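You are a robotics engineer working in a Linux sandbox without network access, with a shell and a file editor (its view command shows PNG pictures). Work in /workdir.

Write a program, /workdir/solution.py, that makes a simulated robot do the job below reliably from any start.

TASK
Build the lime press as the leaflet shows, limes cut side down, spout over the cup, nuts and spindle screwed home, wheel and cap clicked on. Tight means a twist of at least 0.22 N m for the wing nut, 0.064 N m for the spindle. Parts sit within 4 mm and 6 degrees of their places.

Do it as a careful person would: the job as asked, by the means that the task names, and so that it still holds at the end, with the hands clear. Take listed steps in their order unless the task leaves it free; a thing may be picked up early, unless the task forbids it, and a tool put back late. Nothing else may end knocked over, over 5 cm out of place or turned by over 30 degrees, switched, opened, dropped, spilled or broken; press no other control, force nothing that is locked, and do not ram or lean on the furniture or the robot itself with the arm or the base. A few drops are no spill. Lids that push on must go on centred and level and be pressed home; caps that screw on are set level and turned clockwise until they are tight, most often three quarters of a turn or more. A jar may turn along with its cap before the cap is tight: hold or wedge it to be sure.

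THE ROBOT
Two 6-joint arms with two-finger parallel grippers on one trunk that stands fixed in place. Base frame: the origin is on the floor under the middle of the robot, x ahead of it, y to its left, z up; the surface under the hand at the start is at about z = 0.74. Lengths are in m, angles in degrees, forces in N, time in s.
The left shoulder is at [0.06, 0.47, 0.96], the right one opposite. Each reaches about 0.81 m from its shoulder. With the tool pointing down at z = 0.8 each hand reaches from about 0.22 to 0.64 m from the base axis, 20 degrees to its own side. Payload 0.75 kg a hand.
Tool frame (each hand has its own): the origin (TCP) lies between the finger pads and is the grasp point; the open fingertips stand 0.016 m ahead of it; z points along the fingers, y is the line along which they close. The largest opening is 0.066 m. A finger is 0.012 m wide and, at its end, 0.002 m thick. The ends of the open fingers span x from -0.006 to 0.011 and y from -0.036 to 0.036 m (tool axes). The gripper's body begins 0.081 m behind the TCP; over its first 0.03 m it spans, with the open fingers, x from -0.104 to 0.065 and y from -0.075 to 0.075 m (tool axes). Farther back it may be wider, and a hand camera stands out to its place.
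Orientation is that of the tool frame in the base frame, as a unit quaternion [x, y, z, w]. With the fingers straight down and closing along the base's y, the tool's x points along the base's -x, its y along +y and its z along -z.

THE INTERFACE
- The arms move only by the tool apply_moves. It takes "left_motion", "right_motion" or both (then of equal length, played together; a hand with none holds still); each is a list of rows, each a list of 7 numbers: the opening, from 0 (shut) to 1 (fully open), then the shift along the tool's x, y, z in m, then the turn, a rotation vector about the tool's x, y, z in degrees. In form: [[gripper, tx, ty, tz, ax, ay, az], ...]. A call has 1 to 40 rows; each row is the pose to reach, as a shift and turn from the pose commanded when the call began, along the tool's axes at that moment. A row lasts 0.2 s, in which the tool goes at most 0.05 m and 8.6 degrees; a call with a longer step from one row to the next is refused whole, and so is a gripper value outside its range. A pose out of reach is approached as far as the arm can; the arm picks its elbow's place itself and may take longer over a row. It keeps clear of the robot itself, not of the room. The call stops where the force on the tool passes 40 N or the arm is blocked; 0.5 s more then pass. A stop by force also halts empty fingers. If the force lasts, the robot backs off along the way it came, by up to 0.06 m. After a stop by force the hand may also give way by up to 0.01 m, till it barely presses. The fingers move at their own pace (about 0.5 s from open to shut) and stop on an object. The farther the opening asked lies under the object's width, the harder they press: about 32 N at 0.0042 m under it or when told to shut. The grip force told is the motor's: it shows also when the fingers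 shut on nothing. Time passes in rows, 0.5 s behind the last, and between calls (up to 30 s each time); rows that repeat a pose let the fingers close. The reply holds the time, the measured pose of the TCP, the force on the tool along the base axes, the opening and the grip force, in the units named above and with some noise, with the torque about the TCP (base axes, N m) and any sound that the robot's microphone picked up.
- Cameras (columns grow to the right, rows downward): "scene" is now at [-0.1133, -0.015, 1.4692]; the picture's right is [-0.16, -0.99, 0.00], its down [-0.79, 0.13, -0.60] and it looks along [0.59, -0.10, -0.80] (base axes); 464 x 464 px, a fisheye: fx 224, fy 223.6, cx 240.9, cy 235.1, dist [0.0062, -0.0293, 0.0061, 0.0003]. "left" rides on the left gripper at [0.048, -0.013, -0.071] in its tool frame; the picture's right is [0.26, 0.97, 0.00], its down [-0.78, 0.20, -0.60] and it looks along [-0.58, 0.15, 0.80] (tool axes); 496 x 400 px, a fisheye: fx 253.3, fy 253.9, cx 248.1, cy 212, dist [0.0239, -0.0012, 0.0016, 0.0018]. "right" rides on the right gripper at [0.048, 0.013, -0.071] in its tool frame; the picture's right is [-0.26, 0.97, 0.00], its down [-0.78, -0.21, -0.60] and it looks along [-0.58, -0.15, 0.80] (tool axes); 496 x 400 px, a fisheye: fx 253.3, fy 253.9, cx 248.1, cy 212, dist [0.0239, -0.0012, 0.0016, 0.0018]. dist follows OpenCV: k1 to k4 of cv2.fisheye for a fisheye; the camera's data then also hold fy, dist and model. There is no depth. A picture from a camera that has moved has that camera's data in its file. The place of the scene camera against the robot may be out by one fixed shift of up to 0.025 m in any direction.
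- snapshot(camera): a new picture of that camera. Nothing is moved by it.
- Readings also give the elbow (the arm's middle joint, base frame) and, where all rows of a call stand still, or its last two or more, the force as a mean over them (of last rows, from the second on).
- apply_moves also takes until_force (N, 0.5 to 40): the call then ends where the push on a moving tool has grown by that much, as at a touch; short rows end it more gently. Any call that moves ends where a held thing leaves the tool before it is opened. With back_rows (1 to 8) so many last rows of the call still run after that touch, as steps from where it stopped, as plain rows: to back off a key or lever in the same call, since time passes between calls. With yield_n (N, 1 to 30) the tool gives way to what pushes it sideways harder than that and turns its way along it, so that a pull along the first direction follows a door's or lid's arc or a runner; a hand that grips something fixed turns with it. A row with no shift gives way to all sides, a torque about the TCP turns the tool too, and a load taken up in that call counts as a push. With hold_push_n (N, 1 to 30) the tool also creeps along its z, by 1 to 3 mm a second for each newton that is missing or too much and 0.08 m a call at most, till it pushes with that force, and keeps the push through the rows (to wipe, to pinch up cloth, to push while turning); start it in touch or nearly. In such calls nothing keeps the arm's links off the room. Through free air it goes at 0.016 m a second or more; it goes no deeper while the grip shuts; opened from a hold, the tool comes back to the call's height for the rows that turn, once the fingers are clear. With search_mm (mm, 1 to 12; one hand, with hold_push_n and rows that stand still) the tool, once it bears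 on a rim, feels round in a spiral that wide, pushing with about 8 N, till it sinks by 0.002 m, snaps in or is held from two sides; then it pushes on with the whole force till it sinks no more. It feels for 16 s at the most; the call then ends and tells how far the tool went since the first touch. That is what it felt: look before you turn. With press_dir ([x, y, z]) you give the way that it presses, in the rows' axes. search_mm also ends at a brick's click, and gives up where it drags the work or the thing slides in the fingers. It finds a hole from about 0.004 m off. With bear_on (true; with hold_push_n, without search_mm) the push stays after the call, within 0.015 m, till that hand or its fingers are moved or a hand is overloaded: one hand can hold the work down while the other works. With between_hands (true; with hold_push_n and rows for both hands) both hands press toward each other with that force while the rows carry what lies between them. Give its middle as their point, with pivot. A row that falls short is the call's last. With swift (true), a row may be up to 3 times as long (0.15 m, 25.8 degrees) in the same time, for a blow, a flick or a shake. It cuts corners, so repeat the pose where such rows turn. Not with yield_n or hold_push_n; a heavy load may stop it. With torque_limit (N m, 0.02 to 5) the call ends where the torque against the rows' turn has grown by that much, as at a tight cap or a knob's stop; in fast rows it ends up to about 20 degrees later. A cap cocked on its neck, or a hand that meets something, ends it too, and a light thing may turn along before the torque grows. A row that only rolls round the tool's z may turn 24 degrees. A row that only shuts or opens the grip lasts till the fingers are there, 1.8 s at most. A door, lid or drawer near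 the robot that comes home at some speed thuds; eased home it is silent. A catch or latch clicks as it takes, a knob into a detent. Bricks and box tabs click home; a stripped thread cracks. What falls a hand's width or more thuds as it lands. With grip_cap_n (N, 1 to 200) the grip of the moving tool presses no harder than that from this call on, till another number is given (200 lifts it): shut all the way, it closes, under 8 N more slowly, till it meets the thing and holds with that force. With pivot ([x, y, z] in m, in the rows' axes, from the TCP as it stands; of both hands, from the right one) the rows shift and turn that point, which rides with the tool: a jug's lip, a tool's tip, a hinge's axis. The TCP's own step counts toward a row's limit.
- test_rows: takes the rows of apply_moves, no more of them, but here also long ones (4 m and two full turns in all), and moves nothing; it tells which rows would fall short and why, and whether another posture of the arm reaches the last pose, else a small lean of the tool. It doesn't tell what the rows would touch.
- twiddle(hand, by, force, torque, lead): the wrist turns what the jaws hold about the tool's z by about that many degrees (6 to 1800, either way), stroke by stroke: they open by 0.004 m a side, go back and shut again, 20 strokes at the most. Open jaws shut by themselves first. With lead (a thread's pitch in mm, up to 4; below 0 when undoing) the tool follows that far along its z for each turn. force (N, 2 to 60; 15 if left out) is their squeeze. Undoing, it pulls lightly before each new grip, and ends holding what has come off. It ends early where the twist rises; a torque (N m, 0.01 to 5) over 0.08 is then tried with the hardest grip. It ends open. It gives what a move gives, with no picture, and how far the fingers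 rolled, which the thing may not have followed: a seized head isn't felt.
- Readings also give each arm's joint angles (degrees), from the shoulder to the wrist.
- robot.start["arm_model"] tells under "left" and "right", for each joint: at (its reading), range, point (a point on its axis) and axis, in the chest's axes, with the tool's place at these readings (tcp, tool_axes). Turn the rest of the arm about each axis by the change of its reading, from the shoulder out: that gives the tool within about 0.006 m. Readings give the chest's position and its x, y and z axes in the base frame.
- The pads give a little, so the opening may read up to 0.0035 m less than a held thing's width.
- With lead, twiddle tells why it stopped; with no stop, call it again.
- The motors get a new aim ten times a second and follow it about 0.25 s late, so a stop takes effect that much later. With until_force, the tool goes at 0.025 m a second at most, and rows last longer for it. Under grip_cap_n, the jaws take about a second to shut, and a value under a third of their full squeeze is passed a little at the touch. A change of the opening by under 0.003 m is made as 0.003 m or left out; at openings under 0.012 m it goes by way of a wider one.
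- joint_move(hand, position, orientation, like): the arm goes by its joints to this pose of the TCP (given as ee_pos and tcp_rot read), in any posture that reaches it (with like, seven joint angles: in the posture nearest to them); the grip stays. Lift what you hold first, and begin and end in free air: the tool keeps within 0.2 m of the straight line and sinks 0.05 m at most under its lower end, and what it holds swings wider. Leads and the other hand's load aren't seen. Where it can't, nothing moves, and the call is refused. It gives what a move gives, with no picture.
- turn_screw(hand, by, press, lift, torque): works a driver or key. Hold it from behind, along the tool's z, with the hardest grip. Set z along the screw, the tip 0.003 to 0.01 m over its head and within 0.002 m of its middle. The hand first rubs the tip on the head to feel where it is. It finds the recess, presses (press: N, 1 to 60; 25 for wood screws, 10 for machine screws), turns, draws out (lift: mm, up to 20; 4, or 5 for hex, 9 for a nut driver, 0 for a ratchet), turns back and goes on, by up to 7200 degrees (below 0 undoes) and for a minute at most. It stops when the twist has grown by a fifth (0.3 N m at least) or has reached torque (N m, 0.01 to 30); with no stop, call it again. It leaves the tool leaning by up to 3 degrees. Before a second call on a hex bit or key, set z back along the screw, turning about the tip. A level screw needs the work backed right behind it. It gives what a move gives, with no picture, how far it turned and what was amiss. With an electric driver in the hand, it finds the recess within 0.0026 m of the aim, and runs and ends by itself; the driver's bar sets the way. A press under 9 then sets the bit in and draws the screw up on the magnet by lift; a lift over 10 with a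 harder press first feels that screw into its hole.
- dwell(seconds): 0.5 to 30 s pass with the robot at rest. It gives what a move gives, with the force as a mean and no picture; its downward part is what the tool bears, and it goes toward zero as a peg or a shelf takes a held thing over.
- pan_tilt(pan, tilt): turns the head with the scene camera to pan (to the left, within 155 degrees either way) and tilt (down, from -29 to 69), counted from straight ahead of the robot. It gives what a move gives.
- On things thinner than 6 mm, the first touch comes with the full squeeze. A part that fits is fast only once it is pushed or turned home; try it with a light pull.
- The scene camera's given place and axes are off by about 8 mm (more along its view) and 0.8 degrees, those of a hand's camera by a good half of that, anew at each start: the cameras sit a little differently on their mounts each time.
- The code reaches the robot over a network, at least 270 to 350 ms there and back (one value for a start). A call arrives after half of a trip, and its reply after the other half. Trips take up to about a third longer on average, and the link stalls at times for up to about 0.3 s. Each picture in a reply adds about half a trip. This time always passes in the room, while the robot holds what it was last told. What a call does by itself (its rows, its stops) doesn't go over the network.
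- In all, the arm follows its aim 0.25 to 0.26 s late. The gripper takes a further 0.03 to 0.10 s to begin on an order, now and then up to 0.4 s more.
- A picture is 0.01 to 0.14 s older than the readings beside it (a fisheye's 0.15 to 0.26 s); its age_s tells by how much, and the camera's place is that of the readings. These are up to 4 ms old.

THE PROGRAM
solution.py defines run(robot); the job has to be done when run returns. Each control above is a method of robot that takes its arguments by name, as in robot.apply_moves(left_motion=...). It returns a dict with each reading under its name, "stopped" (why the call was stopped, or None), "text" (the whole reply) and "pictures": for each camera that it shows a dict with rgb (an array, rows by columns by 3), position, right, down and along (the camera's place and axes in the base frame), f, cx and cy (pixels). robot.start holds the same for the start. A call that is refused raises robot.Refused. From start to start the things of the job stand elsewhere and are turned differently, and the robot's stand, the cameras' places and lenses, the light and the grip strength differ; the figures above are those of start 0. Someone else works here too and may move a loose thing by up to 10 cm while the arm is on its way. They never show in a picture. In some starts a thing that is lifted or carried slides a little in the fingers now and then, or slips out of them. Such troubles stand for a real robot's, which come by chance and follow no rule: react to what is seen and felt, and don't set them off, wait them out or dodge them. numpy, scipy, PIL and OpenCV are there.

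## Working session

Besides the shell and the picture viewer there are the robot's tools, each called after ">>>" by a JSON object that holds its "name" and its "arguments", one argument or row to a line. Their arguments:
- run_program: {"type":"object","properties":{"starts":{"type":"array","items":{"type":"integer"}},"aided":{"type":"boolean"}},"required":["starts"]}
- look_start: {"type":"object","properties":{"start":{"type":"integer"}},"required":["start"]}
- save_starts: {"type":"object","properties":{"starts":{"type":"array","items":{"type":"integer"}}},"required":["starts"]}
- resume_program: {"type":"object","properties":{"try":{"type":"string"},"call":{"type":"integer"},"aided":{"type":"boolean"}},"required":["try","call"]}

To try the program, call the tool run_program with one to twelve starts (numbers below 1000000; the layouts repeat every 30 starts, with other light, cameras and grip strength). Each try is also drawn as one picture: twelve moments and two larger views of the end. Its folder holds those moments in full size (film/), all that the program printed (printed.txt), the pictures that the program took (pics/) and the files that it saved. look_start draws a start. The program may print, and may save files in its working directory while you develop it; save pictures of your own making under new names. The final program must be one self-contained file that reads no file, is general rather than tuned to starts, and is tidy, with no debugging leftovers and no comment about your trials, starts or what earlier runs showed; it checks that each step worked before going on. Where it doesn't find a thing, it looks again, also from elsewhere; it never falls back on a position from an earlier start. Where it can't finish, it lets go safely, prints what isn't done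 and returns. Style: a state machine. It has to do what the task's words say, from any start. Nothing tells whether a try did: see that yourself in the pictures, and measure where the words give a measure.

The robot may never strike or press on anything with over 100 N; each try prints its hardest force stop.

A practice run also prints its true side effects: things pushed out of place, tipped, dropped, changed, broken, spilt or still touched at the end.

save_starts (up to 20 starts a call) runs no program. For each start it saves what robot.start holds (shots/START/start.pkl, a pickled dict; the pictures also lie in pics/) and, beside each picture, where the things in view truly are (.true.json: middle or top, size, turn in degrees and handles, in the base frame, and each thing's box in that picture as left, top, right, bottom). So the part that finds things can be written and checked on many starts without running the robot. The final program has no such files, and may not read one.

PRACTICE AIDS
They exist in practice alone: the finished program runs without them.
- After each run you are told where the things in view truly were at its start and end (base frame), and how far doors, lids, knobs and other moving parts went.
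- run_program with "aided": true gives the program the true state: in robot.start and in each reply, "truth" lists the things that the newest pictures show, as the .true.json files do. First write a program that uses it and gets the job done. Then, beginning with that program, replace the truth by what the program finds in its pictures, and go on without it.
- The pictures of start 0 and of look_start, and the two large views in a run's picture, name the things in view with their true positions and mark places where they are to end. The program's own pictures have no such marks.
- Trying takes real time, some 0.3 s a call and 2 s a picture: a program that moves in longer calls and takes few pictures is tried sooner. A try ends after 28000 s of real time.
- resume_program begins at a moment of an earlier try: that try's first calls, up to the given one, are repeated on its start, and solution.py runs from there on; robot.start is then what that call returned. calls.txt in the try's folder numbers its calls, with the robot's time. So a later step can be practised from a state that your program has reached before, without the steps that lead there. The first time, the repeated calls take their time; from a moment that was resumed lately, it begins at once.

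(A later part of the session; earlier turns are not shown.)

View /workdir/tmp/a.png

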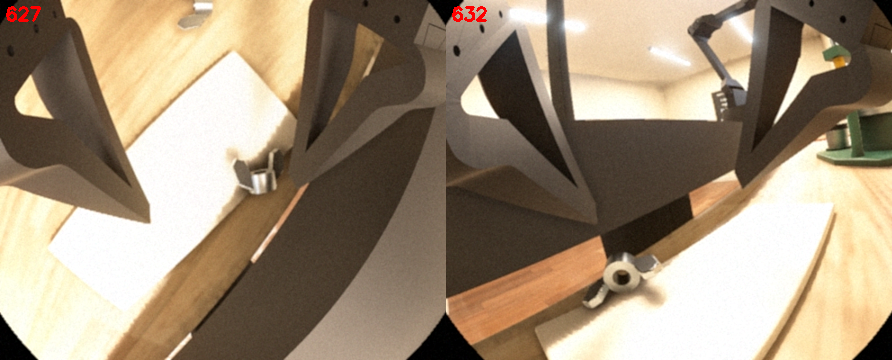

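```bash
cd /workdir && cp -r src tmp/src_043 && wc -l src/* && cat src/80_job.py
```

```text
   124 src/00_head.py
   225 src/10_arm.py
   115 src/15_shapes.py
    88 src/16_parts.py
   136 src/20_view.py
   118 src/30_calib.py
   103 src/40_fit.py
   239 src/50_find.py
   144 src/55_grasps.py
   351 src/60_plan.py
   253 src/70_cell.py
   547 src/80_job.py
  2443 total


# ---------------------------------------------------------------- the job, as a state machine

SURVEY = [(0.30, 0.40, 0.96, 0, 0, 0), (0.45, 0.43, 0.87, 35, 0, -20), (0.54, 0.40, 0.96, 0, 12, 0),
          (0.42, 0.36, 0.90, -95, 0, 0), (0.47, 0.24, 1.0, -15, 8, 0), (0.36, 0.27, 0.99, -30, -15, 20),
          (0.30, 0.12, 1.0, -20, 0, 0), (0.36, 0.04, 1.02, -50, 25, 0)]
EVERYTHING = [name for name in KINDS for _ in range(COUNTS.get(name, 1))]
AROUND = np.array([(1, 0, 0), (0, 1, 0), (-0.6, 0, 0), (0, -1, 0)]) * 0.13
HOPS = np.array([(0, 0), (0, 0), (1, 0), (-1, 0), (0, 1), (0, -1), (2, 0), (-2, 0),
                 (1, 1), (-1, -1), (1, -1), (-1, 1)]) * 0.9 * MM
MOST_TROUBLES, MOST_TRIES, MOST_NUDGES = 30, 5, 4


class Job(Cell):
    """Each state does one step, checks it and returns the next state."""

    def __init__(self, robot):
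        super().__init__(robot)
        self.views, self.leads, self.transfer, self.way = [], [], None, None
        self.lost, self.rejected, self.pan_in_doubt, self.sure = None, None, False, SURE
        self.troubles, self.nudges, self.tries, self.mishaps, self.doubts = 0, 0, Counter(), Counter(), []

    def run(self):
        state = self.survey
        while state:
            state = self.step(state)

    def step(self, state):
        try:
            return state()
        except (Failed, self.robot.Refused, ValueError, IndexError) as trouble:
            print(f"{state.__name__}: {trouble}")
            self.troubles, self.pan_in_doubt = self.troubles + 1, bool(self.transfer and self.transfer.seat)
            if isinstance(trouble, Lost) and not trouble.thing.seat:
                self.forget(trouble.thing)
            if self.transfer:
                self.mishaps[self.transfer.arm, self.transfer.grasp] += 1
            excess = self.troubles - MOST_TROUBLES
            return self.recover if excess < 4 else self.abandon if excess == 4 else self.report

    def recover(self):
        """Gets the hands clear after trouble and puts down what is still held."""
        for arm in self.arms:
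            if arm.grip == 0 and not self.held:
                arm.set_opening(arm.opening + 2 * TIGHT_GAP)
            if arm.tool[2, 3] < TABLE + 0.26:
                self.lift(arm, 0.03)
        if not self.held:
            return self.choose
        terrain = self.terrain()
        staging = staging_frames(self.held, self.arms, terrain.maps[0] > 0, self.area)
        self.transfer = plan_put_down(self.transfer, terrain, staging)
        return self.put_down

    def abandon(self):
        """Lowers what is still held until it bears on something and lets go of it there."""
        if self.held:
            self.bear_down(self.transfer.arm, 0.35, step=8 * MM)
            self.let_go(self.transfer.arm, TIGHT_GAP, 0.05)
        return self.finish

    def forget(self, thing):
        """Notes where to look for a thing that is gone: at its place, around there, and all over the table."""
        self.things.remove(thing)
        self.lost, self.rejected, self.sure = thing, None, SURE
        spot = thing.middle - max(self.terrain().gaps(thing.middle), 0) * Z
        self.leads = [[spot, spot], np.array([*spot[:2], TABLE]) + AROUND, self.all_over()]

    def all_over(self):
        (x0, y0), (_, y1) = self.area
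        return [np.array([x, y, TABLE]) for y in np.linspace(y0 + 0.05, y1 - 0.1, 6) for x in (x0 + 0.07, x0 + 0.28)]

    def search(self):
        """Takes new pictures of the next places where missing things may be; each time a fainter fit will do."""
        self.views, self.sure = [], max(self.sure - 0.025, DOUBTFUL + 0.01)
        for spot in self.leads.pop(0):
            self.views += self.look_at(spot, 0.22, 1, [view.frame[:3, 2] for view in self.views[-1:]])
        return self.locate

    def missing(self):
        names = list(EVERYTHING)
        for thing in self.things:
            names.remove(thing.name)
        return names

    def survey(self):
        """Looks the table over with both hand cameras and calibrates the arms by these pictures."""
        for arm in self.arms:
            arm.jump(arm.solve(parking(arm)))
        self.views = []
        for arm in self.arms:
            for x, y, z, yaw, lean, roll in SURVEY:
                if z > 0.98 > arm.tool[2, 3]:
                    self.go(arm, shifted(arm.tool, 0.08 * Z), 0.02, rest=0)
                axes = pointing_down(yaw * arm.sign * DEG, lean * DEG, roll * arm.sign * DEG)
                self.go(arm, pose((x, y * arm.sign, z), axes), 0.03, rest=3)
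                self.views.append(arm.look())
            self.go(arm, parking(arm), 0.03)
        calibrate(self.arms, self.views)
        self.area[0, 0] = table_edge(self.views)
        return self.locate

    def locate(self):
        """Finds what is missing in the latest views and takes a close look at what is doubtful."""
        area = np.array([[self.area[0, 0] - 0.03, WORK_AREA[0, 1]], WORK_AREA[1]])
        if self.lost and self.views:
            self.find_again(self.lost)
        found = find(self.missing(), self.views, self.things, area) if self.views else []
        first = not self.things
        self.things += found
        if first and found:
            sideways = np.concatenate([thing.points[:, 1] for thing in found])
            self.area = np.array([[self.area[0, 0], sideways.min()], [0.76, sideways.max() + 0.17]])
            self.leads = [self.all_over()]
        for thing in found:
            if thing.score < 0.3 and thing.name not in (*FIXTURES, "base") and self.inspect(thing) < self.sure:
                self.things.remove(thing)
        for thing in self.things:
            if thing.seat and "base" in [thing.name for thing in found]:
                thing.frame = thing.seat.on(self.base)
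        return self.choose

    def find_again(self, thing):
        """Looks for a lost thing where it was last and in its seat."""
        self.lost, seat = None, self.next_seat()
        rivals = [((explore if thing.kind.small else judge)(thing, self.views, self.things), thing)]
        if seat and seat.name == thing.name and self.named("base"):
            seated = Thing(thing.name, seat.on(self.base))
            rivals.append((judge(seated, self.views, self.things), seated))
        score, best = max(rivals, key=lambda rival: rival[0])
        if score > self.sure:
            self.things.append(best)

    def next_seat(self):
        return next((seat for seat in SEATS if not any(thing.seat is seat for thing in self.things)), None)

    def choose(self):
        """Decides on the next step."""
        self.transfer = None
        if self.pan_in_doubt and not any(bar.seat for bar in self.named("crossbar")):
            for pan in self.named("pan"):
                pan.seat = None
        seat, self.pan_in_doubt = self.next_seat(), False
        if seat is None or self.troubles > MOST_TROUBLES or self.tries[seat] >= MOST_TRIES:
            return self.finish
        for thing in self.named(seat.name) if self.named("base") else []:
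            if not thing.seat and (state := self.finish_seating(thing, seat)):
                return state
        if self.leads and set(self.missing()) - set(FIXTURES):
            return self.search
        loose = [thing for thing in self.named(seat.name) if not thing.seat]
        if not loose or not self.named("base"):
            self.tries[seat] += 2
            self.leads = [self.all_over()]
            return self.search
        if self.nudges and seat.name in ("sleeve", "spindle"):
            return self.centre
        if seat is SEATS[0] and (state := self.clear_site()):
            return state
        return self.plan(min(loose, key=lambda thing: length(seat.offset(thing, self.base))), seat)

    def clear_site(self):
        """The next step, if one is left, of those that come before building: the base is brought within reach, and
        parts that are in its way, or that the growing press would cut off from the arms, are moved."""
        base, arms = self.base, self.arms
        loose = [thing for thing in self.things if thing.name not in (*FIXTURES, "base")]
        for thing in loose:
            settle(thing, self.things)
        if self.way is None and not np.isfinite(base_awkwardness(base.frame, arms[0])):
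            self.way = plan_drag(base, self.things, arms, self.area)
        for thing in loose:
            later = terrain_in_turn(thing.name, base.frame if self.way is None else self.way[-1], self.things, arms)
            cut_off = self.tries[thing.name] < MOST_TRIES and not can_take(thing, arms, later)
            in_the_way = self.way is not None and swept(self.way, thing.points).any()
            if in_the_way or cut_off and can_take(thing, arms, self.terrain(thing)):
                self.tries[thing.name] += 1
                return self.plan(thing, next(seat for seat in SEATS if seat.name == thing.name), later)
        return None if self.way is None else self.drag

    def finish_seating(self, thing, seat):
        """The state that goes on with a thing that is already about in its seat, if there is one."""
        offset = seat.offset(thing, self.base)
        if length(offset[:2]) > 5 or thing.frame[2, 2] < 0.96:
            return None
        if thing.name in THREADS and -5 < offset[2] < seat.entry:
            state = self.regrip
        elif abs(offset[2]) < 4 and thing is not self.rejected:
            state = self.check
        elif abs(offset[2]) < 3 and thing.name == "pan":
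            state = self.turn_pan
        else:
            return None
        self.tries[seat] += state != self.check
        self.transfer = Transfer(self.arms[0], thing, seat)
        return state

    def plan(self, thing, seat, later=None):
        """Plans a thing's next transfer: toward its seat, or to where it can wait to be taken in a later terrain."""
        if thing.name == "pan":
            self.sight_spout(thing)
        settle(thing, self.things)
        terrain = self.terrain(thing)
        taken = (terrain.maps[0] > 0) | (self.way is not None and swept_cells(self.way))
        staging = staging_frames(thing, self.arms, taken, self.area)
        if later:
            staging = staging[within_reach(thing.name, staging, self.arms, later)]
        self.transfer = plan_transfer(thing, seat, self.base, self.arms, terrain, staging, self.mishaps, not later)
        return self.pick

    def drag(self):
        """Slides the base by its two rods to where the left arm reaches all of it from above."""
        way, self.way, base = self.way, None, self.base
        _, holds = rod_holds(way, self.arms, self.terrain(base))
        if holds is None:
            raise Failed("the rods can't be reached")
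        tools = []
        for arm, hold in zip(self.arms, holds):
            arm.grip = 0.5
            self.travel(arm, shifted(base.frame @ hold, 0.05 * Z), alone=arm is self.arms[0])
            self.track_press([arm.look()], freedom(8, 3, 0.7, 2))
            tools.append(base.frame @ hold)
        for arm, tool in zip(self.arms, tools):
            self.ease(arm, tool, (8, 0), 1.5 * MM)
            arm.shut()
        stopped = any(abs(arm.opening - 7.6 * MM) > 3 * MM for arm in self.arms)
        steps = slide(way[0], way[-1], 30) @ inverse(way[0])
        steps = np.array([steps[0]] * 4 + [*steps] + [steps[-1]] * 3)
        steps[1:-1, 2, 3] += np.minimum(0.005 * np.minimum(np.arange(1, 36), np.arange(35, 0, -1) * 2), 0.018)
        stopped = stopped or move_both(self.arms, [steps @ tool for tool in tools])
        if not stopped:
            base.frame = way[-1]
        for arm in self.arms:
            arm.set_opening(0.03)
        for arm in self.arms:
            self.lift(arm, 0.05, rest=2)
        self.track_press([self.arms[0].look()], freedom(8, 3, 0.7, 3))
        self.park(self.arms[1])
        return self.choose

    def pick(self):
        self.grip()
        self.lift(self.transfer.arm, 0.025, 0.008)
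        return self.insert if self.transfer.seat else self.put_down

    def approach(self, shift=np.zeros(3)):
        """Looks at the thing from two places and sets the open fingers about it; gives the hand's pose."""
        arm, thing, grasp = self.transfer.arm, self.transfer.thing, self.transfer.grasp
        hold, planned = self.transfer.start_turn @ grasp.tool, thing.frame
        tool = shifted(planned @ hold, shift)
        up = (Z - tool[2, 1] * tool[:3, 1]) / (1 - tool[2, 1] ** 2)
        over = (thing.points[:, 2].max() - carry(tool, FINGER_END * MM * Z)[2] + 0.01) * up
        terrain, q = self.terrain(thing), arm.solve(tool)[None]
        gap = max(np.linspace(TIGHT_GAP, FINGER_GAP, 4), key=lambda gap: min(
            gap, (terrain.room(arm, q, hand_points(opening_for(grasp, gap)))[0] + 2) * MM))
        spin, aloft, fits = (0.3, 0.08, 1) if thing.name == "pan" else (8, 0, 2)
        spreads = [freedom(8, 2, 0.5, spin), freedom(8, 4, 8, spin)][:fits]
        arm.grip, arm.snapped = 1.0, False
        self.travel(arm, self.beside(arm, shifted(tool, over), 0.015, aloft))
        views = [arm.look()]
        if refit(thing, views, self.things, *spreads, resting=True) < SEEN:
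            thing.frame = planned
        arm.grip = opening_for(grasp, gap) / FULL_OPENING
        self.go(arm, shifted(tool, over + (thing.frame - planned)[:3, 3] * [1, 1, 0]), rest=3, level_first=True)
        views.append(arm.look())
        spreads = [freedom(3, 2.5, 0.5, spin), freedom(4, 4, 6, spin)][:fits]
        if refit(thing, views, self.things, *spreads, resting=True) < SEEN:
            thing.frame = planned
            raise Lost(thing)
        tool = shifted(levelled(thing) @ hold, -1.2 * MM * Z) if rocks(thing) else shifted(thing.frame @ hold, shift)
        self.ease(arm, tool, [over[2] / MM - 4], max(gap - 2.5 * MM - length(shift), 1 * MM), 0.004, up)
        self.ease(arm, tool, [4], 1.3 * MM, 0.004, up)
        self.touch(arm, tool)
        if length((arm.tool - tool)[:3, 3]) > (6.5 + 2 * self.mishaps[arm, grasp]) * MM:
            raise Failed(f"the fingers don't get round the {thing.name}")
        return tool

    def grip(self):
        arm, thing, grasp = self.transfer.arm, self.transfer.thing, self.transfer.grasp
        self.approach()
        before = arm.tool
        arm.shut(SQUEEZES.get(thing.name, FULL_SQUEEZE))
        if not grasp.holds(arm, 7 * MM if thing.name == "lime" else 4 * MM):
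            raise Lost(thing, "isn't gripped")
        self.in_hand = inverse(before) @ thing.frame @ self.transfer.start_turn
        self.in_hand[1, 3] -= carry(self.in_hand, carry(grasp.tool, (PAD_MIDDLE * MM, 0, 0.01)))[1]
        self.held, self.gripped, self.rejected, thing.seat = thing, self.in_hand, None, None

    def let_go(self, arm, gap, rise):
        """Opens the fingers a little and draws the hand straight up."""
        thing, self.held = self.held, None
        thing.frame = arm.tool @ self.in_hand
        arm.set_opening(min(max(arm.opening, self.transfer.grasp.width) + 2 * gap, FULL_OPENING))
        self.go(arm, shifted(arm.tool, rise * Z), 0.01, rest=3)

    def put_down(self):
        """Sets the held thing on a free place of the table."""
        arm, thing = self.transfer.arm, self.held
        spin = rotation_vector((self.transfer.grasp.tool @ self.in_hand)[:3, :3])[2]
        goal = self.transfer.goal @ pose(axes=turn(Z, spin))
        self.travel(arm, shifted(goal @ inverse(self.in_hand), 0.025 * Z))
        self.look_past_held(arm)
        tool = goal @ inverse(self.in_hand)
        self.ease(arm, tool, [6], 3 * MM, 0.005)
        self.touch(arm, shifted(tool, -1.5 * MM * Z))
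        self.let_go(arm, TIGHT_GAP, 0.04)
        thing.frame = goal
        if refit(thing, [arm.look()], self.things, freedom(5, 2, 2, 12), resting=True) < SEEN:
            raise Lost(thing)
        return self.choose

    def aim_at_seat(self, views, spread):
        """The frame that the held thing is to get, by fresh fits of the press and of the part it goes into."""
        seat = self.transfer.seat
        self.track_press(views, spread)
        goal = seat.on(self.base) @ self.transfer.end_turn
        for guide in self.named(seat.guide):
            home, top = guide.seat.on(self.base), guide.kind.corners[:, 2].max() * Z
            start = guide.frame = pose(carry(guide.frame, top), swung(guide.frame[:3, :3], home[:3, 2])) @ pose(-top)
            if refit(guide, views, self.besides(self.held), freedom(1.5, 0.7, 0.3, 0.3)) < SURE:
                guide.frame = start
            goal[:2, 3] += (carry(guide.frame, top) - carry(home, top))[:2]
        return goal

    def insert(self):
        """Brings the held thing over its seat, lines it up by sight and lowers it in."""
        arm, thing, seat = self.transfer.arm, self.held, self.transfer.seat

        def tool(height, shift=np.zeros(3)):
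            return goal @ pose(height * MM * Z) @ inverse(self.in_hand) @ pose(shift)

        self.tries[seat] += 1
        goal = seat.on(self.base) @ self.transfer.end_turn
        self.travel(arm, self.beside(arm, tool(seat.entry + 10), 0.018))
        views = [self.look_past_held(arm)]
        goal = self.aim_at_seat(views, freedom(8, 4, 0.7, 2))
        probe = max(seat.release, seat.entry - 5)
        for count, hop in enumerate(HOPS):
            shift = np.array([*hop, 0])
            self.go(arm, tool(seat.entry + 9), 0.008, rest=3, level_first=count == 0)
            views = [views[0], self.look_past_held(arm)]
            goal = self.aim_at_seat(views, freedom(1.5, 1.5, 0.4, 0.5))
            self.ease(arm, tool(seat.entry, shift), (5.5, 2.5), seat.play * 0.55 * MM)
            home = tool(seat.release - 1, shift)
            self.touch(arm, tool(probe - 1, shift))
            if self.height_over(goal, arm) < (seat.entry + probe) / 2 * MM or arm.snapped:
                break
        else:
            raise Failed(f"the {thing.name} doesn't go in")
        if thing.name in THREADS:
            self.bear_down(arm, probe * MM)
            askew = self.in_hand @ GRASPS[thing.name][0].tool
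            in_line = length(askew[:3, 3]) < 3.5 * MM and angle_between(askew[:3, 2], Z) < 6 * DEG
            return self.screw if in_line else self.regrip
        if probe > seat.release:
            self.work_down(arm, home)
        if thing.name in PUSH_FITS:
            return self.click
        self.let_go(arm, RELEASE_GAP if thing.name == "lime" else TIGHT_GAP, (seat.entry - seat.release + 25) * MM)
        return self.check

    def height_over(self, goal, arm):
        """How high the held thing is over a frame, counting what it has given way in the fingers on the way down."""
        thing, was, score = self.held, self.in_hand, self.held.score
        self.look_past_held(arm)
        if thing.score < min(0.55 * score, SEEN):
            raise Failed(f"the {thing.name} has shifted in the fingers")
        feet = thing.kind.corners[thing.kind.corners[:, 2] < 1.5 * MM]
        before, after = inverse(goal) @ arm.tool @ np.array([was, self.in_hand])
        return before[2, 3] + max((carry(after, feet) - carry(before, feet))[:, 2].max() - 1 * MM, 0)

    def turn_pan(self):
        """Takes the seated pan by its spout and swings that over the cup."""
        arm, pan, seat = self.transfer.arm, self.transfer.thing, self.transfer.seat
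        costs, _ = grasp_costs(arm, "spout", slide(pan.frame, seat.on(self.base), 3), self.terrain(pan))
        self.transfer.grasp = GRASPS["spout"][costs.max(0).argmin()]
        self.grip()
        tools = slide(pan.frame, pose(pan.frame[:3, 3], self.base.frame[:3, :3]), 15) @ inverse(self.in_hand)
        self.move(arm, arm.solve(tools), rest=2, free=False)
        self.let_go(arm, TIGHT_GAP, 0.05)
        return self.check

    def centre(self):
        """Looks whether the ring or the plate, which lie loose, has crept off the press's axis."""
        arm, self.nudges = self.arms[0], self.nudges - 1
        views = self.look_at(carry(self.base.frame, 0.12 * Z), 0.16)
        self.track_press(views, freedom(3, 2, 0.5, 1))
        for name, hold in NUDGES.items():
            thing = self.named(name)[0]
            before = thing.frame
            if refit(thing, views, self.things, freedom(4, 1, 0.5, 0.3), resting=True) < SURE:
                thing.frame = before
            way = (thing.seat.on(self.base) - thing.frame)[:3, 3] * [1, 1, 0]
            goal, terrain = shifted(thing.frame, way), self.terrain(thing)
            costs, turns = grasp_costs(arm, hold, goal[None], terrain, FINGER_GAP, along=unit(way))
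            best = costs[0].argmin()
            if length(way) > 1.6 * MM and np.isfinite(costs[0, best]):
                self.transfer = Transfer(arm, thing, thing.seat, GRASPS[hold][best], symmetries(hold)[turns[0, best]])
                return self.nudge
        self.nudges = 0
        return self.choose

    def nudge(self):
        """Pushes a loose part onto the axis by closing the fingers, without a squeeze, where it should be."""
        arm, thing, seat, grasp = self.transfer.arm, self.transfer.thing, self.transfer.seat, self.transfer.grasp
        tool = self.approach((seat.on(self.base) - thing.frame)[:3, 3] * [1, 1, 0])
        self.ease(arm, tool, [0], 0.7 * MM)
        for gap in (0.5 * MM, FINGER_GAP):
            arm.set_opening(opening_for(grasp, gap))
        self.lift(arm, 0.025)
        thing.frame[:2, 3] = seat.on(self.base)[:2, 3]
        return self.choose

    def click(self):
        """Pushes the held wheel or cap onto the spindle's pin until it snaps on."""
        arm, thing, seat = self.transfer.arm, self.held, self.transfer.seat
        self.bear_down(arm, 5 * MM, PUSH_FITS[thing.name], 3 * MM)
        arm.relax()
        if not arm.snapped:
            thing.frame = seat.on(self.base) @ pose(2 * MM * Z)
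            score = refit(thing, [arm.look()], self.things, freedom(2, 4, 3, 1))
            if score < SURE or seat.offset(thing, self.base)[2] > 5:
                raise Failed(f"the {thing.name} doesn't go on")
            self.in_hand = inverse(arm.tool) @ thing.frame
        self.let_go(arm, TIGHT_GAP, 0.035)
        return self.check if arm.snapped else self.press

    def press(self):
        """Presses with the fingertips on a wheel or cap that the grip was too weak to push home."""
        arm, thing = self.transfer.arm, self.transfer.thing
        refit(thing, [arm.look()], self.things, freedom(2, 4, 2, 1))
        top = np.array([*thing.middle[:2], thing.points[:, 2].max()])
        tool = pose(top, swung(arm.tool[:3, :3], -Z)) @ pose(np.array([-PAD_MIDDLE, 0, -FINGER_END]) * MM)
        arm.set_opening(13 * MM if thing.name == "wheel" else 0)
        self.ease(arm, tool, (14, 3), 0.7 * MM)
        self.bear_down(arm, 0.012, 34, 3 * MM)
        arm.relax()
        self.go(arm, shifted(arm.tool, 0.025 * Z))
        return self.check

    def regrip(self):
        """Takes hold, along its axis, of a part that stands in its thread."""
        arm, thing, seat = self.transfer.arm, self.transfer.thing, self.transfer.seat
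        if self.held:
            self.let_go(arm, FINGER_GAP, 0.045)
        grasp, turns = GRASPS[thing.name][0], symmetries(thing.name)
        thing.frame[:3, :3] = swung(thing.frame[:3, :3], Z)
        rolls = arm.solve(thing.frame @ turns @ grasp.tool)[:, 5]
        self.transfer = Transfer(arm, thing, seat, grasp, turns[np.abs(rolls + 80 * DEG).argmin()])
        self.grip()
        return self.screw

    def screw(self):
        """Turns a nut or the spindle down its thread, stroke by stroke, until the twist tells that it is tight."""
        arm, thing, grasp = self.transfer.arm, self.transfer.thing, self.transfer.grasp
        thread, self.held, twists = THREADS[thing.name], None, 0
        for count in range(thread.strokes):
            resisted = self.stroke(max(thread.sweep / 2 - arm.wanted[5], 0), 14 * DEG, thread.tight)
            if not grasp.holds(arm, 4 * MM):
                raise Lost(thing, "isn't gripped")
            if count == 0:
                thing.frame = arm.tool @ self.in_hand
            arm.grip = thread.opening / FULL_OPENING
            arm.roll(-np.pi * (arm.wanted[5] > 60 * DEG) if resisted else -thread.sweep, 23 * DEG)
            if resisted or count % 3 == 0:
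                self.follow_thread(arm, thing, grasp)
            if resisted and self.stroke(70 * DEG, 2 * DEG, 1.5 * thread.tight):
                twists += 1
                if grasp.holds(arm, 1.4 * MM * twists):
                    arm.set_opening(thread.opening)
                    self.lift(arm, 0.03, rest=3)
                    return self.check
        raise Failed(f"the {thing.name} doesn't get tight")

    def stroke(self, angle, step, torque):
        """Shuts the fingers and turns a threaded part; tells whether the twist has grown by a torque."""
        arm, thing = self.transfer.arm, self.transfer.thing
        lead, start, arm.grip = THREADS[thing.name].pitch / (2 * np.pi), arm.motor[5], 0
        stopped = arm.roll(angle, step, lead * angle, torque_limit=torque)
        turned = arm.motor[5] - start
        thing.frame = thing.frame @ pose(-lead * turned * Z, turn(Z, -turned))
        return bool(stopped)

    def follow_thread(self, arm, thing, grasp):
        """Looks how far a threaded part has got and sets the open fingers about it anew."""
        self.regain_aim(arm)
        views = [arm.look()]
        self.track_press(views, freedom(2, 1.5, 0.4, 0.5))
        thing.frame[:2, 3] = self.transfer.seat.on(self.base)[:2, 3]
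        if refit(thing, views, self.things, freedom(1, 2, 0.5, 12), freedom(1, 6, 0.5, 20), resting=True) < SEEN:
            raise Lost(thing, "isn't on its thread")
        tools = thing.frame @ symmetries(thing.name) @ grasp.tool
        tool = tools[(tools[:, :3, 0] @ arm.tool[:3, 0]).argmax()]
        for _ in range(3):
            self.go(arm, pose(tool[:3, 3], swung(tool[:3, :3], -Z)), 0.002, rest=1)
            if length((arm.tool - tool)[:3, 3]) < 1.6 * MM:
                break
        arm.relax()

    def check(self):
        """Looks whether the thing sits in its seat."""
        arm, thing, seat = self.transfer.arm, self.transfer.thing, self.transfer.seat
        if thing.name == "pan":
            views = self.sight_spout(thing)
        elif self.transfer.grasp is None:
            views = self.look_at(thing.middle, 0.16)
        else:
            arm.set_opening(FULL_OPENING)
            views = [arm.look()]
            self.travel(arm, self.beside(arm, arm.tool, 0.005))
            views.append(arm.look())
        self.track_press(views, freedom(3, 2, 0.5, 1))
        goal = seat.on(self.base) @ self.transfer.end_turn
        if thing.name in THREADS:
            goal[:3, :3] = swung(thing.frame[:3, :3], goal[:3, 2])
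        spin, lift = 13 if thing.name == "nut" else 1, 1.2 if thing.name == "lime" else 6
        spreads = freedom(2, 1.2, 0.7, spin), freedom(5, lift, 6, 3)
        start = thing.frame = thing.frame if thing.name == "pan" else goal
        if refit(thing, views, self.things, *spreads, resting=True) < SEEN:
            thing.frame = start
            if refit(thing, self.look_at(thing.middle, 0.16), self.things, *spreads, resting=True) < SEEN:
                raise Lost(thing)
        off = inverse(goal) @ thing.frame
        miss = length(off[:3, 3] * ([0.8, 0.8, 0] if thing.name == "lime" else 1)) / (3 * MM)
        miss = max(miss, length(rotation_vector(off[:3, :3]) * [1, 1, thing.name != "nut"]) / (4 * DEG))
        if thing.name in PUSH_FITS:
            miss = 0 if arm.snapped else max(miss, 1)
        if miss < 1 or miss < 2 and self.tries[seat] > 2:
            thing.seat, self.pan_in_doubt = seat, thing.name in ("sieve", "plate")
            self.nudges = MOST_NUDGES if thing.name in ("plate", "nut") else self.nudges
            self.doubts += [f"the {thing.name} may not be quite home"] * bool(miss >= 1)
        else:
            self.rejected = thing
        return self.choose

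    def finish(self):
        for arm in self.arms:
            self.park(arm)
        return self.report

    def report(self):
        undone = [seat.name for seat in SEATS if not any(thing.seat is seat for thing in self.things)]
        print(*([f"not done: {', '.join(undone)}"] if undone else ["the press is built"]), *self.doubts, sep="; ")


def run(robot):
    Job(robot).run()
```

```bash
cd /workdir && cat src/70_cell.py
```

```text
# ---------------------------------------------------------------- the work cell: moving and looking

SIGHT = unit(np.array([-0.3, 0, 0.95]))
SEEN = 0.2


def levelled(thing):
    """A thing's frame, turned about its middle into the nearest way to rest unless it is far from any."""
    ups = (np.array(thing.kind.rests)[:, 2] @ symmetries(thing.name)[:, :3, :3]).reshape(-1, 3) @ thing.frame[:3, :3].T
    up = ups[ups[:, 2].argmax()]
    if angle_between(up, Z) > 26 * DEG:
        return thing.frame
    return pose(thing.middle, swing(up, Z) @ thing.frame[:3, :3]) @ pose(-thing.kind.middle)


def settle(thing, others):
    """Levels a thing that seems a little tilted, and raises it if it seems sunk into what it lies on."""
    thing.frame = levelled(thing)
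    thing.frame = shifted(thing.frame, np.clip(support_under(thing, others) - thing.points[:, 2].min(), 0, 0.008) * Z)


def rocks(thing):
    """Whether a thing is a nut on its side, which may have rolled onto either wing."""
    return thing.name == "nut" and abs(thing.frame[2, 2]) < 0.5


def refit(thing, views, others, *spreads, resting=False):
    """Fits a thing anew to close views and gives the score. Of several spreads, a wider one has to fit clearly
    better; the first may take a thing to rest level. A round thing keeps its turn about its axis."""
    near = [other for other in others if other is not thing
            and length(other.middle - thing.middle) < 0.08 + thing.kind.radius + other.kind.radius]
    if thing.name == "lime":
        spreads = [spread * [1, 1, 1, 0.02, 0.02, 0.02] for spread in spreads]
    trials = [(thing.frame, spread, 0.025 * index) for index, spread in enumerate(spreads)]
    if resting:
        rolls = (0, -19, 19) if rocks(thing) else (0, 25, 50) if thing.name == "nut" else (0,)
        trials[:1] = [(levelled(thing) @ pose(axes=turn(Z, roll * DEG)), spreads[0], 0) for roll in rolls]
    fits = [fit_pose(thing.kind, start, views, spread, near) for start, spread, _ in trials]
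    frame, score = fits[np.argmax([fit[1] - trial[2] for fit, trial in zip(fits, trials)])]
    if len(symmetries(thing.name)) > 2:
        frame[:3, :3] = swung(thing.frame[:3, :3], frame[:3, 2])
    thing.frame = frame
    return score


class Cell:
    """The arms and what is known of the things on the table."""

    def __init__(self, robot):
        self.robot = robot
        self.arms = [Arm(robot, "left"), Arm(robot, "right")]
        self.things, self.area = [], WORK_AREA.copy()
        self.held, self.in_hand, self.gripped = None, None, None

    def named(self, name):
        return [thing for thing in self.things if thing.name == name]

    @property
    def base(self):
        return self.named("base")[0]

    def besides(self, *things):
        return [thing for thing in self.things if thing not in things]

    def terrain(self, *without):
        return Terrain(self.besides(self.held, *without), self.arms)

    def move(self, arm, path, **options):
        """Follows postures through free air; a stop or an emptied hand is trouble."""
        width = arm.opening
        stopped = arm.follow(path, **options)
        if self.held and arm.grip == 0:
            self.held.frame = arm.tool @ self.in_hand
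            if arm.opening < max(width - 6 * MM, 0.8 * MM):
                dropped, self.held = self.held, None
                dropped.kind.reckon_with_falls()
                raise Lost(dropped, "has slipped out of the fingers")
        if stopped:
            raise Failed(f"the {arm.side} arm was stopped: {stopped}")

    def go(self, arm, tool, step=0.015, rest=2, level_first=False):
        self.move(arm, arm.line(arm.tool, tool, step, level_first), rest=rest)
        miss = (arm.tool - tool)[:3, 3]
        if arm.force[2] > 1.6 * BEARING and miss[2] > 2 * MM or rest and length(miss) > 13 * MM:
            raise Failed(f"the {arm.side} hand has met something")

    def ease(self, arm, tool, heights, within, step=0.002, up=Z):
        """Comes down through heights (mm) over a pose in small steps, each of which corrects the one before."""
        for height in heights:
            goal = shifted(tool, height * MM * up)
            self.go(arm, goal, step, rest=1)
        for _ in range(4):
            if length((arm.tool - goal)[:2, 3]) < within or arm.force[2] > BEARING:
                break
            self.go(arm, goal, step, rest=1)

    def touch(self, arm, tool, step=0.002, rest=2):
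        """Moves toward a pose that something may be in the way of."""
        self.move(arm, arm.line(arm.intended, tool, step), rest=rest, free=False)

    def work_down(self, arm, tool):
        """Lowers the held thing to a pose; where it catches on the way, it is circled there under a light push."""
        self.touch(arm, tool, 0.005)
        for radius in (2 * MM, 3.5 * MM):
            height, share = (arm.tool - tool)[2, 3], np.linspace(0, 1, 25)
            if height > 7 * MM:
                circling = turn(Z, 6 * np.pi * share) @ (radius * X) + np.outer(height + (1 - 6 * share) * MM, Z)
                self.move(arm, arm.solve(shifted(tool, circling)), free=False)
                self.touch(arm, tool, 0.005)

    def bear_down(self, arm, most, force=BEARING, step=2.5 * MM):
        """Lowers the hand in steps until it presses with a force, has sunk so far, or something has snapped on."""
        top = arm.tool
        for depth in np.arange(step, most + force / STIFFNESS, step):
            if arm.force[2] > force or arm.snapped or (top - arm.tool)[2, 3] > most:
                break
            self.touch(arm, shifted(top, -depth * Z), step / 2, rest=1)

    def lift(self, arm, least, step=0.01, rest=0):
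        """Draws the hand up until it and its load are above whatever lies under them."""
        gap = self.terrain().gaps(carry(arm.tool, self.load(arm)), 1).min()
        low, rise = arm.tool[2, 3], np.clip(0.008 - gap, least, 0.11)
        heights = np.linspace(low, low + rise, int(rise / step) + 2)[1:]
        self.move(arm, [raised(arm, arm.q, height) for height in heights], rest=rest)

    def load(self, arm):
        """Points of the hand and of what it holds, in the tool frame."""
        points = hand_points(arm.opening)
        if self.held and arm.grip == 0:
            surface = self.held.kind.points
            points = np.concatenate([points, carry(self.in_hand, surface[::len(surface) // 300 + 1])])
        return points

    @staticmethod
    def regain_aim(arm):
        """Makes the aim of an arm that was stopped known again, a little higher up."""
        if arm.adrift:
            arm.jump(raised(arm, arm.q, arm.tool[2, 3] + 0.008))

    def travel(self, arm, tool, alone=True):
        """Takes an arm to a tool pose over everything in the way, the other arm being parked first."""
        if alone:
            self.park(self.arms[arm is self.arms[0]])
        self.regain_aim(arm)
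        self.move(arm, route(arm, arm.q, arm.solve(tool), self.terrain(), self.load(arm)), rest=3)

    def park(self, arm):
        if length(arm.tool[:3, 3] - parking(arm)[:3, 3]) > 0.03:
            self.travel(arm, parking(arm), alone=False)

    def beside(self, arm, tool, rise, aloft=0):
        """A pose above a tool pose and to one side, for a second angle of view, with a free way across; where the
        arm can, it is higher by so much again."""
        sides = np.array([(0, 0.03, 0), (0, -0.03, 0), (0.025, 0, 0), (-0.025, 0, 0), (0, 0, 0)]) @ tool[:3, :3].T
        terrain, points, options = self.terrain(), np.concatenate([self.load(arm), hand_points(0)]), []
        for side, extra in itertools.product(sides * [1, 1, 0], (0, 0.02, 0.045, 0.08)):
            tools = shifted(tool, np.outer((1, 0.5, 0), side) + (rise + extra) * Z)
            q, cost = posture_cost(arm, tools, 0)
            if np.isfinite(cost).all():
                cramped = 40 / (terrain.room(arm, q, points).min() + 1.001)
                options.append((cost[0] + cramped + 100 * abs(extra - aloft) + 130 * (0.03 - length(side)), tools[0]))
        return min(options, key=lambda option: option[0], default=(0, tool))[1]

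    def look_at(self, point, distance, count=2, avoid=()):
        """Pictures of a point, from directions that differ from each other and from those to avoid."""
        axes = pointing_down(np.arange(0, 360, 20)[:, None] * DEG, np.array([-20, -5, 10, 25, 40]) * DEG)
        axes, terrain, options = axes.reshape(-1, 3, 3), self.terrain(), []
        hand = hand_points(FULL_OPENING) + 8 * MM * Z
        for arm, farther in itertools.product(self.arms, (0, 0.05, 0.1)):
            tools = pose(point - axes @ (SIGHT * (distance + farther) + arm.mount[:3, 3]), axes)
            q, cost = posture_cost(arm, tools, 0)
            able = np.flatnonzero(np.isfinite(cost))
            for index in able[terrain.room(arm, q[able], hand) == MARGINS[-1]]:
                line = point + np.linspace(0.015, distance + farther, 60)[:, None] * -(axes[index] @ SIGHT)
                options.append((cost[index] + 30 * farther + 4 * (terrain.gaps(line).min() < 0), arm, tools[index]))
        views, rays = [], list(avoid)
        while options and len(views) < count:
            _, arm, tool = min(options, key=lambda option: option[0] + sum(
                8 * max(1 - angle_between(option[2][:3, :3] @ SIGHT, ray) / (40 * DEG), 0) for ray in rays))
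            options = [option for option in options if option[1] is arm]
            arm.grip = 1.0
            self.travel(arm, tool)
            views.append(arm.look())
            rays.append(tool[:3, :3] @ SIGHT)
        return views

    def inspect(self, thing):
        """Finds from near by how a thing lies that is about at its known place, and gives the fit's score."""
        views = self.look_at(thing.middle, 0.13 + thing.kind.radius)
        if views:
            thing.score = judge(thing, views, self.things)
        if views and thing.score < SURE and thing.kind.small:
            thing.score = explore(thing, views, self.things)
        return thing.score

    def sight_spout(self, pan):
        """Finds from some way off how the pan lies and where its spout points."""
        views = self.look_at(carry(pan.frame, np.array([0.085, 0, 0.026])), 0.2)
        if refit(pan, views, self.things, freedom(4, 1.5, 0.5, 3), freedom(8, 6, 5, 3), resting=True) > SEEN:
            aim_spout(pan, views)
        if refit(pan, views, self.things, freedom(1.5, 1, 0.5, 3)) < SEEN:
            raise Lost(pan)
        return views

    def track_press(self, views, spread):
        """Fits the base anew and takes what is built on it along; a held part may hide too much of it for that."""
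        base, built = self.base, [thing for thing in self.things if thing.seat]
        before = base.frame
        spreads = [spread] if built else [spread, freedom(20, 3, 0.7, 8)]
        if refit(base, views, self.besides(self.held), *spreads) < SEEN:
            base.frame = before
            if not self.held and not built:
                raise Lost(base)
        for thing in built:
            thing.frame = base.frame @ inverse(before) @ thing.frame

    def look_past_held(self, arm):
        """A picture, by which it is fitted how the held thing lies in the hand."""
        thing, view = self.held, arm.look()
        thing.frame = view.tool @ self.gripped
        axes, lever = view.tool[:3, :3], thing.middle - carry(view.tool, np.array([PAD_MIDDLE, 0, 10]) * MM)
        about_pads = np.block([[axes, np.cross(axes.T, lever).T], [0 * axes, axes]]) * np.repeat([MM, DEG], 3)
        spreads = about_pads * (2.5, 1.2, 1.5, 2, 3, 2.5), about_pads * (7, 2, 7, 6, 20, 8)
        thing.score = refit(thing, [view], [], *spreads)
        if thing.score > SEEN:
            self.in_hand = inverse(view.tool) @ thing.frame
            slide = self.in_hand @ inverse(self.gripped)
            if length(slide[:3, 3]) > 3.5 * MM or length(rotation_vector(slide[:3, :3])) > 5 * DEG:
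                self.gripped = self.in_hand
        thing.frame = view.tool @ self.in_hand
        view.load = [Thing(thing.name, thing.frame)]
        return view


def parking(arm):
    return pose((0.3, 0.4 * arm.sign, 1.03), pointing_down())


def move_both(arms, paths):
    """Takes both arms along tool poses together."""
    rows = {}
    for arm, tools in zip(arms, paths):
        aims = arm.aims_for(arm.solve(np.array([*tools, tools[-1], tools[-1]])))
        rows[f"{arm.side}_motion"] = arm.rows(arm.tool_at(arm.aim), arm.tool_at(np.array(aims)))
        arm.aim = aims[-1]
    reply = arms[0].robot.apply_moves(**rows)
    for arm in arms:
        arm.take_reading(reply)
        if reply["stopped"]:
            arm.lose_aim()
    return reply["stopped"]
```

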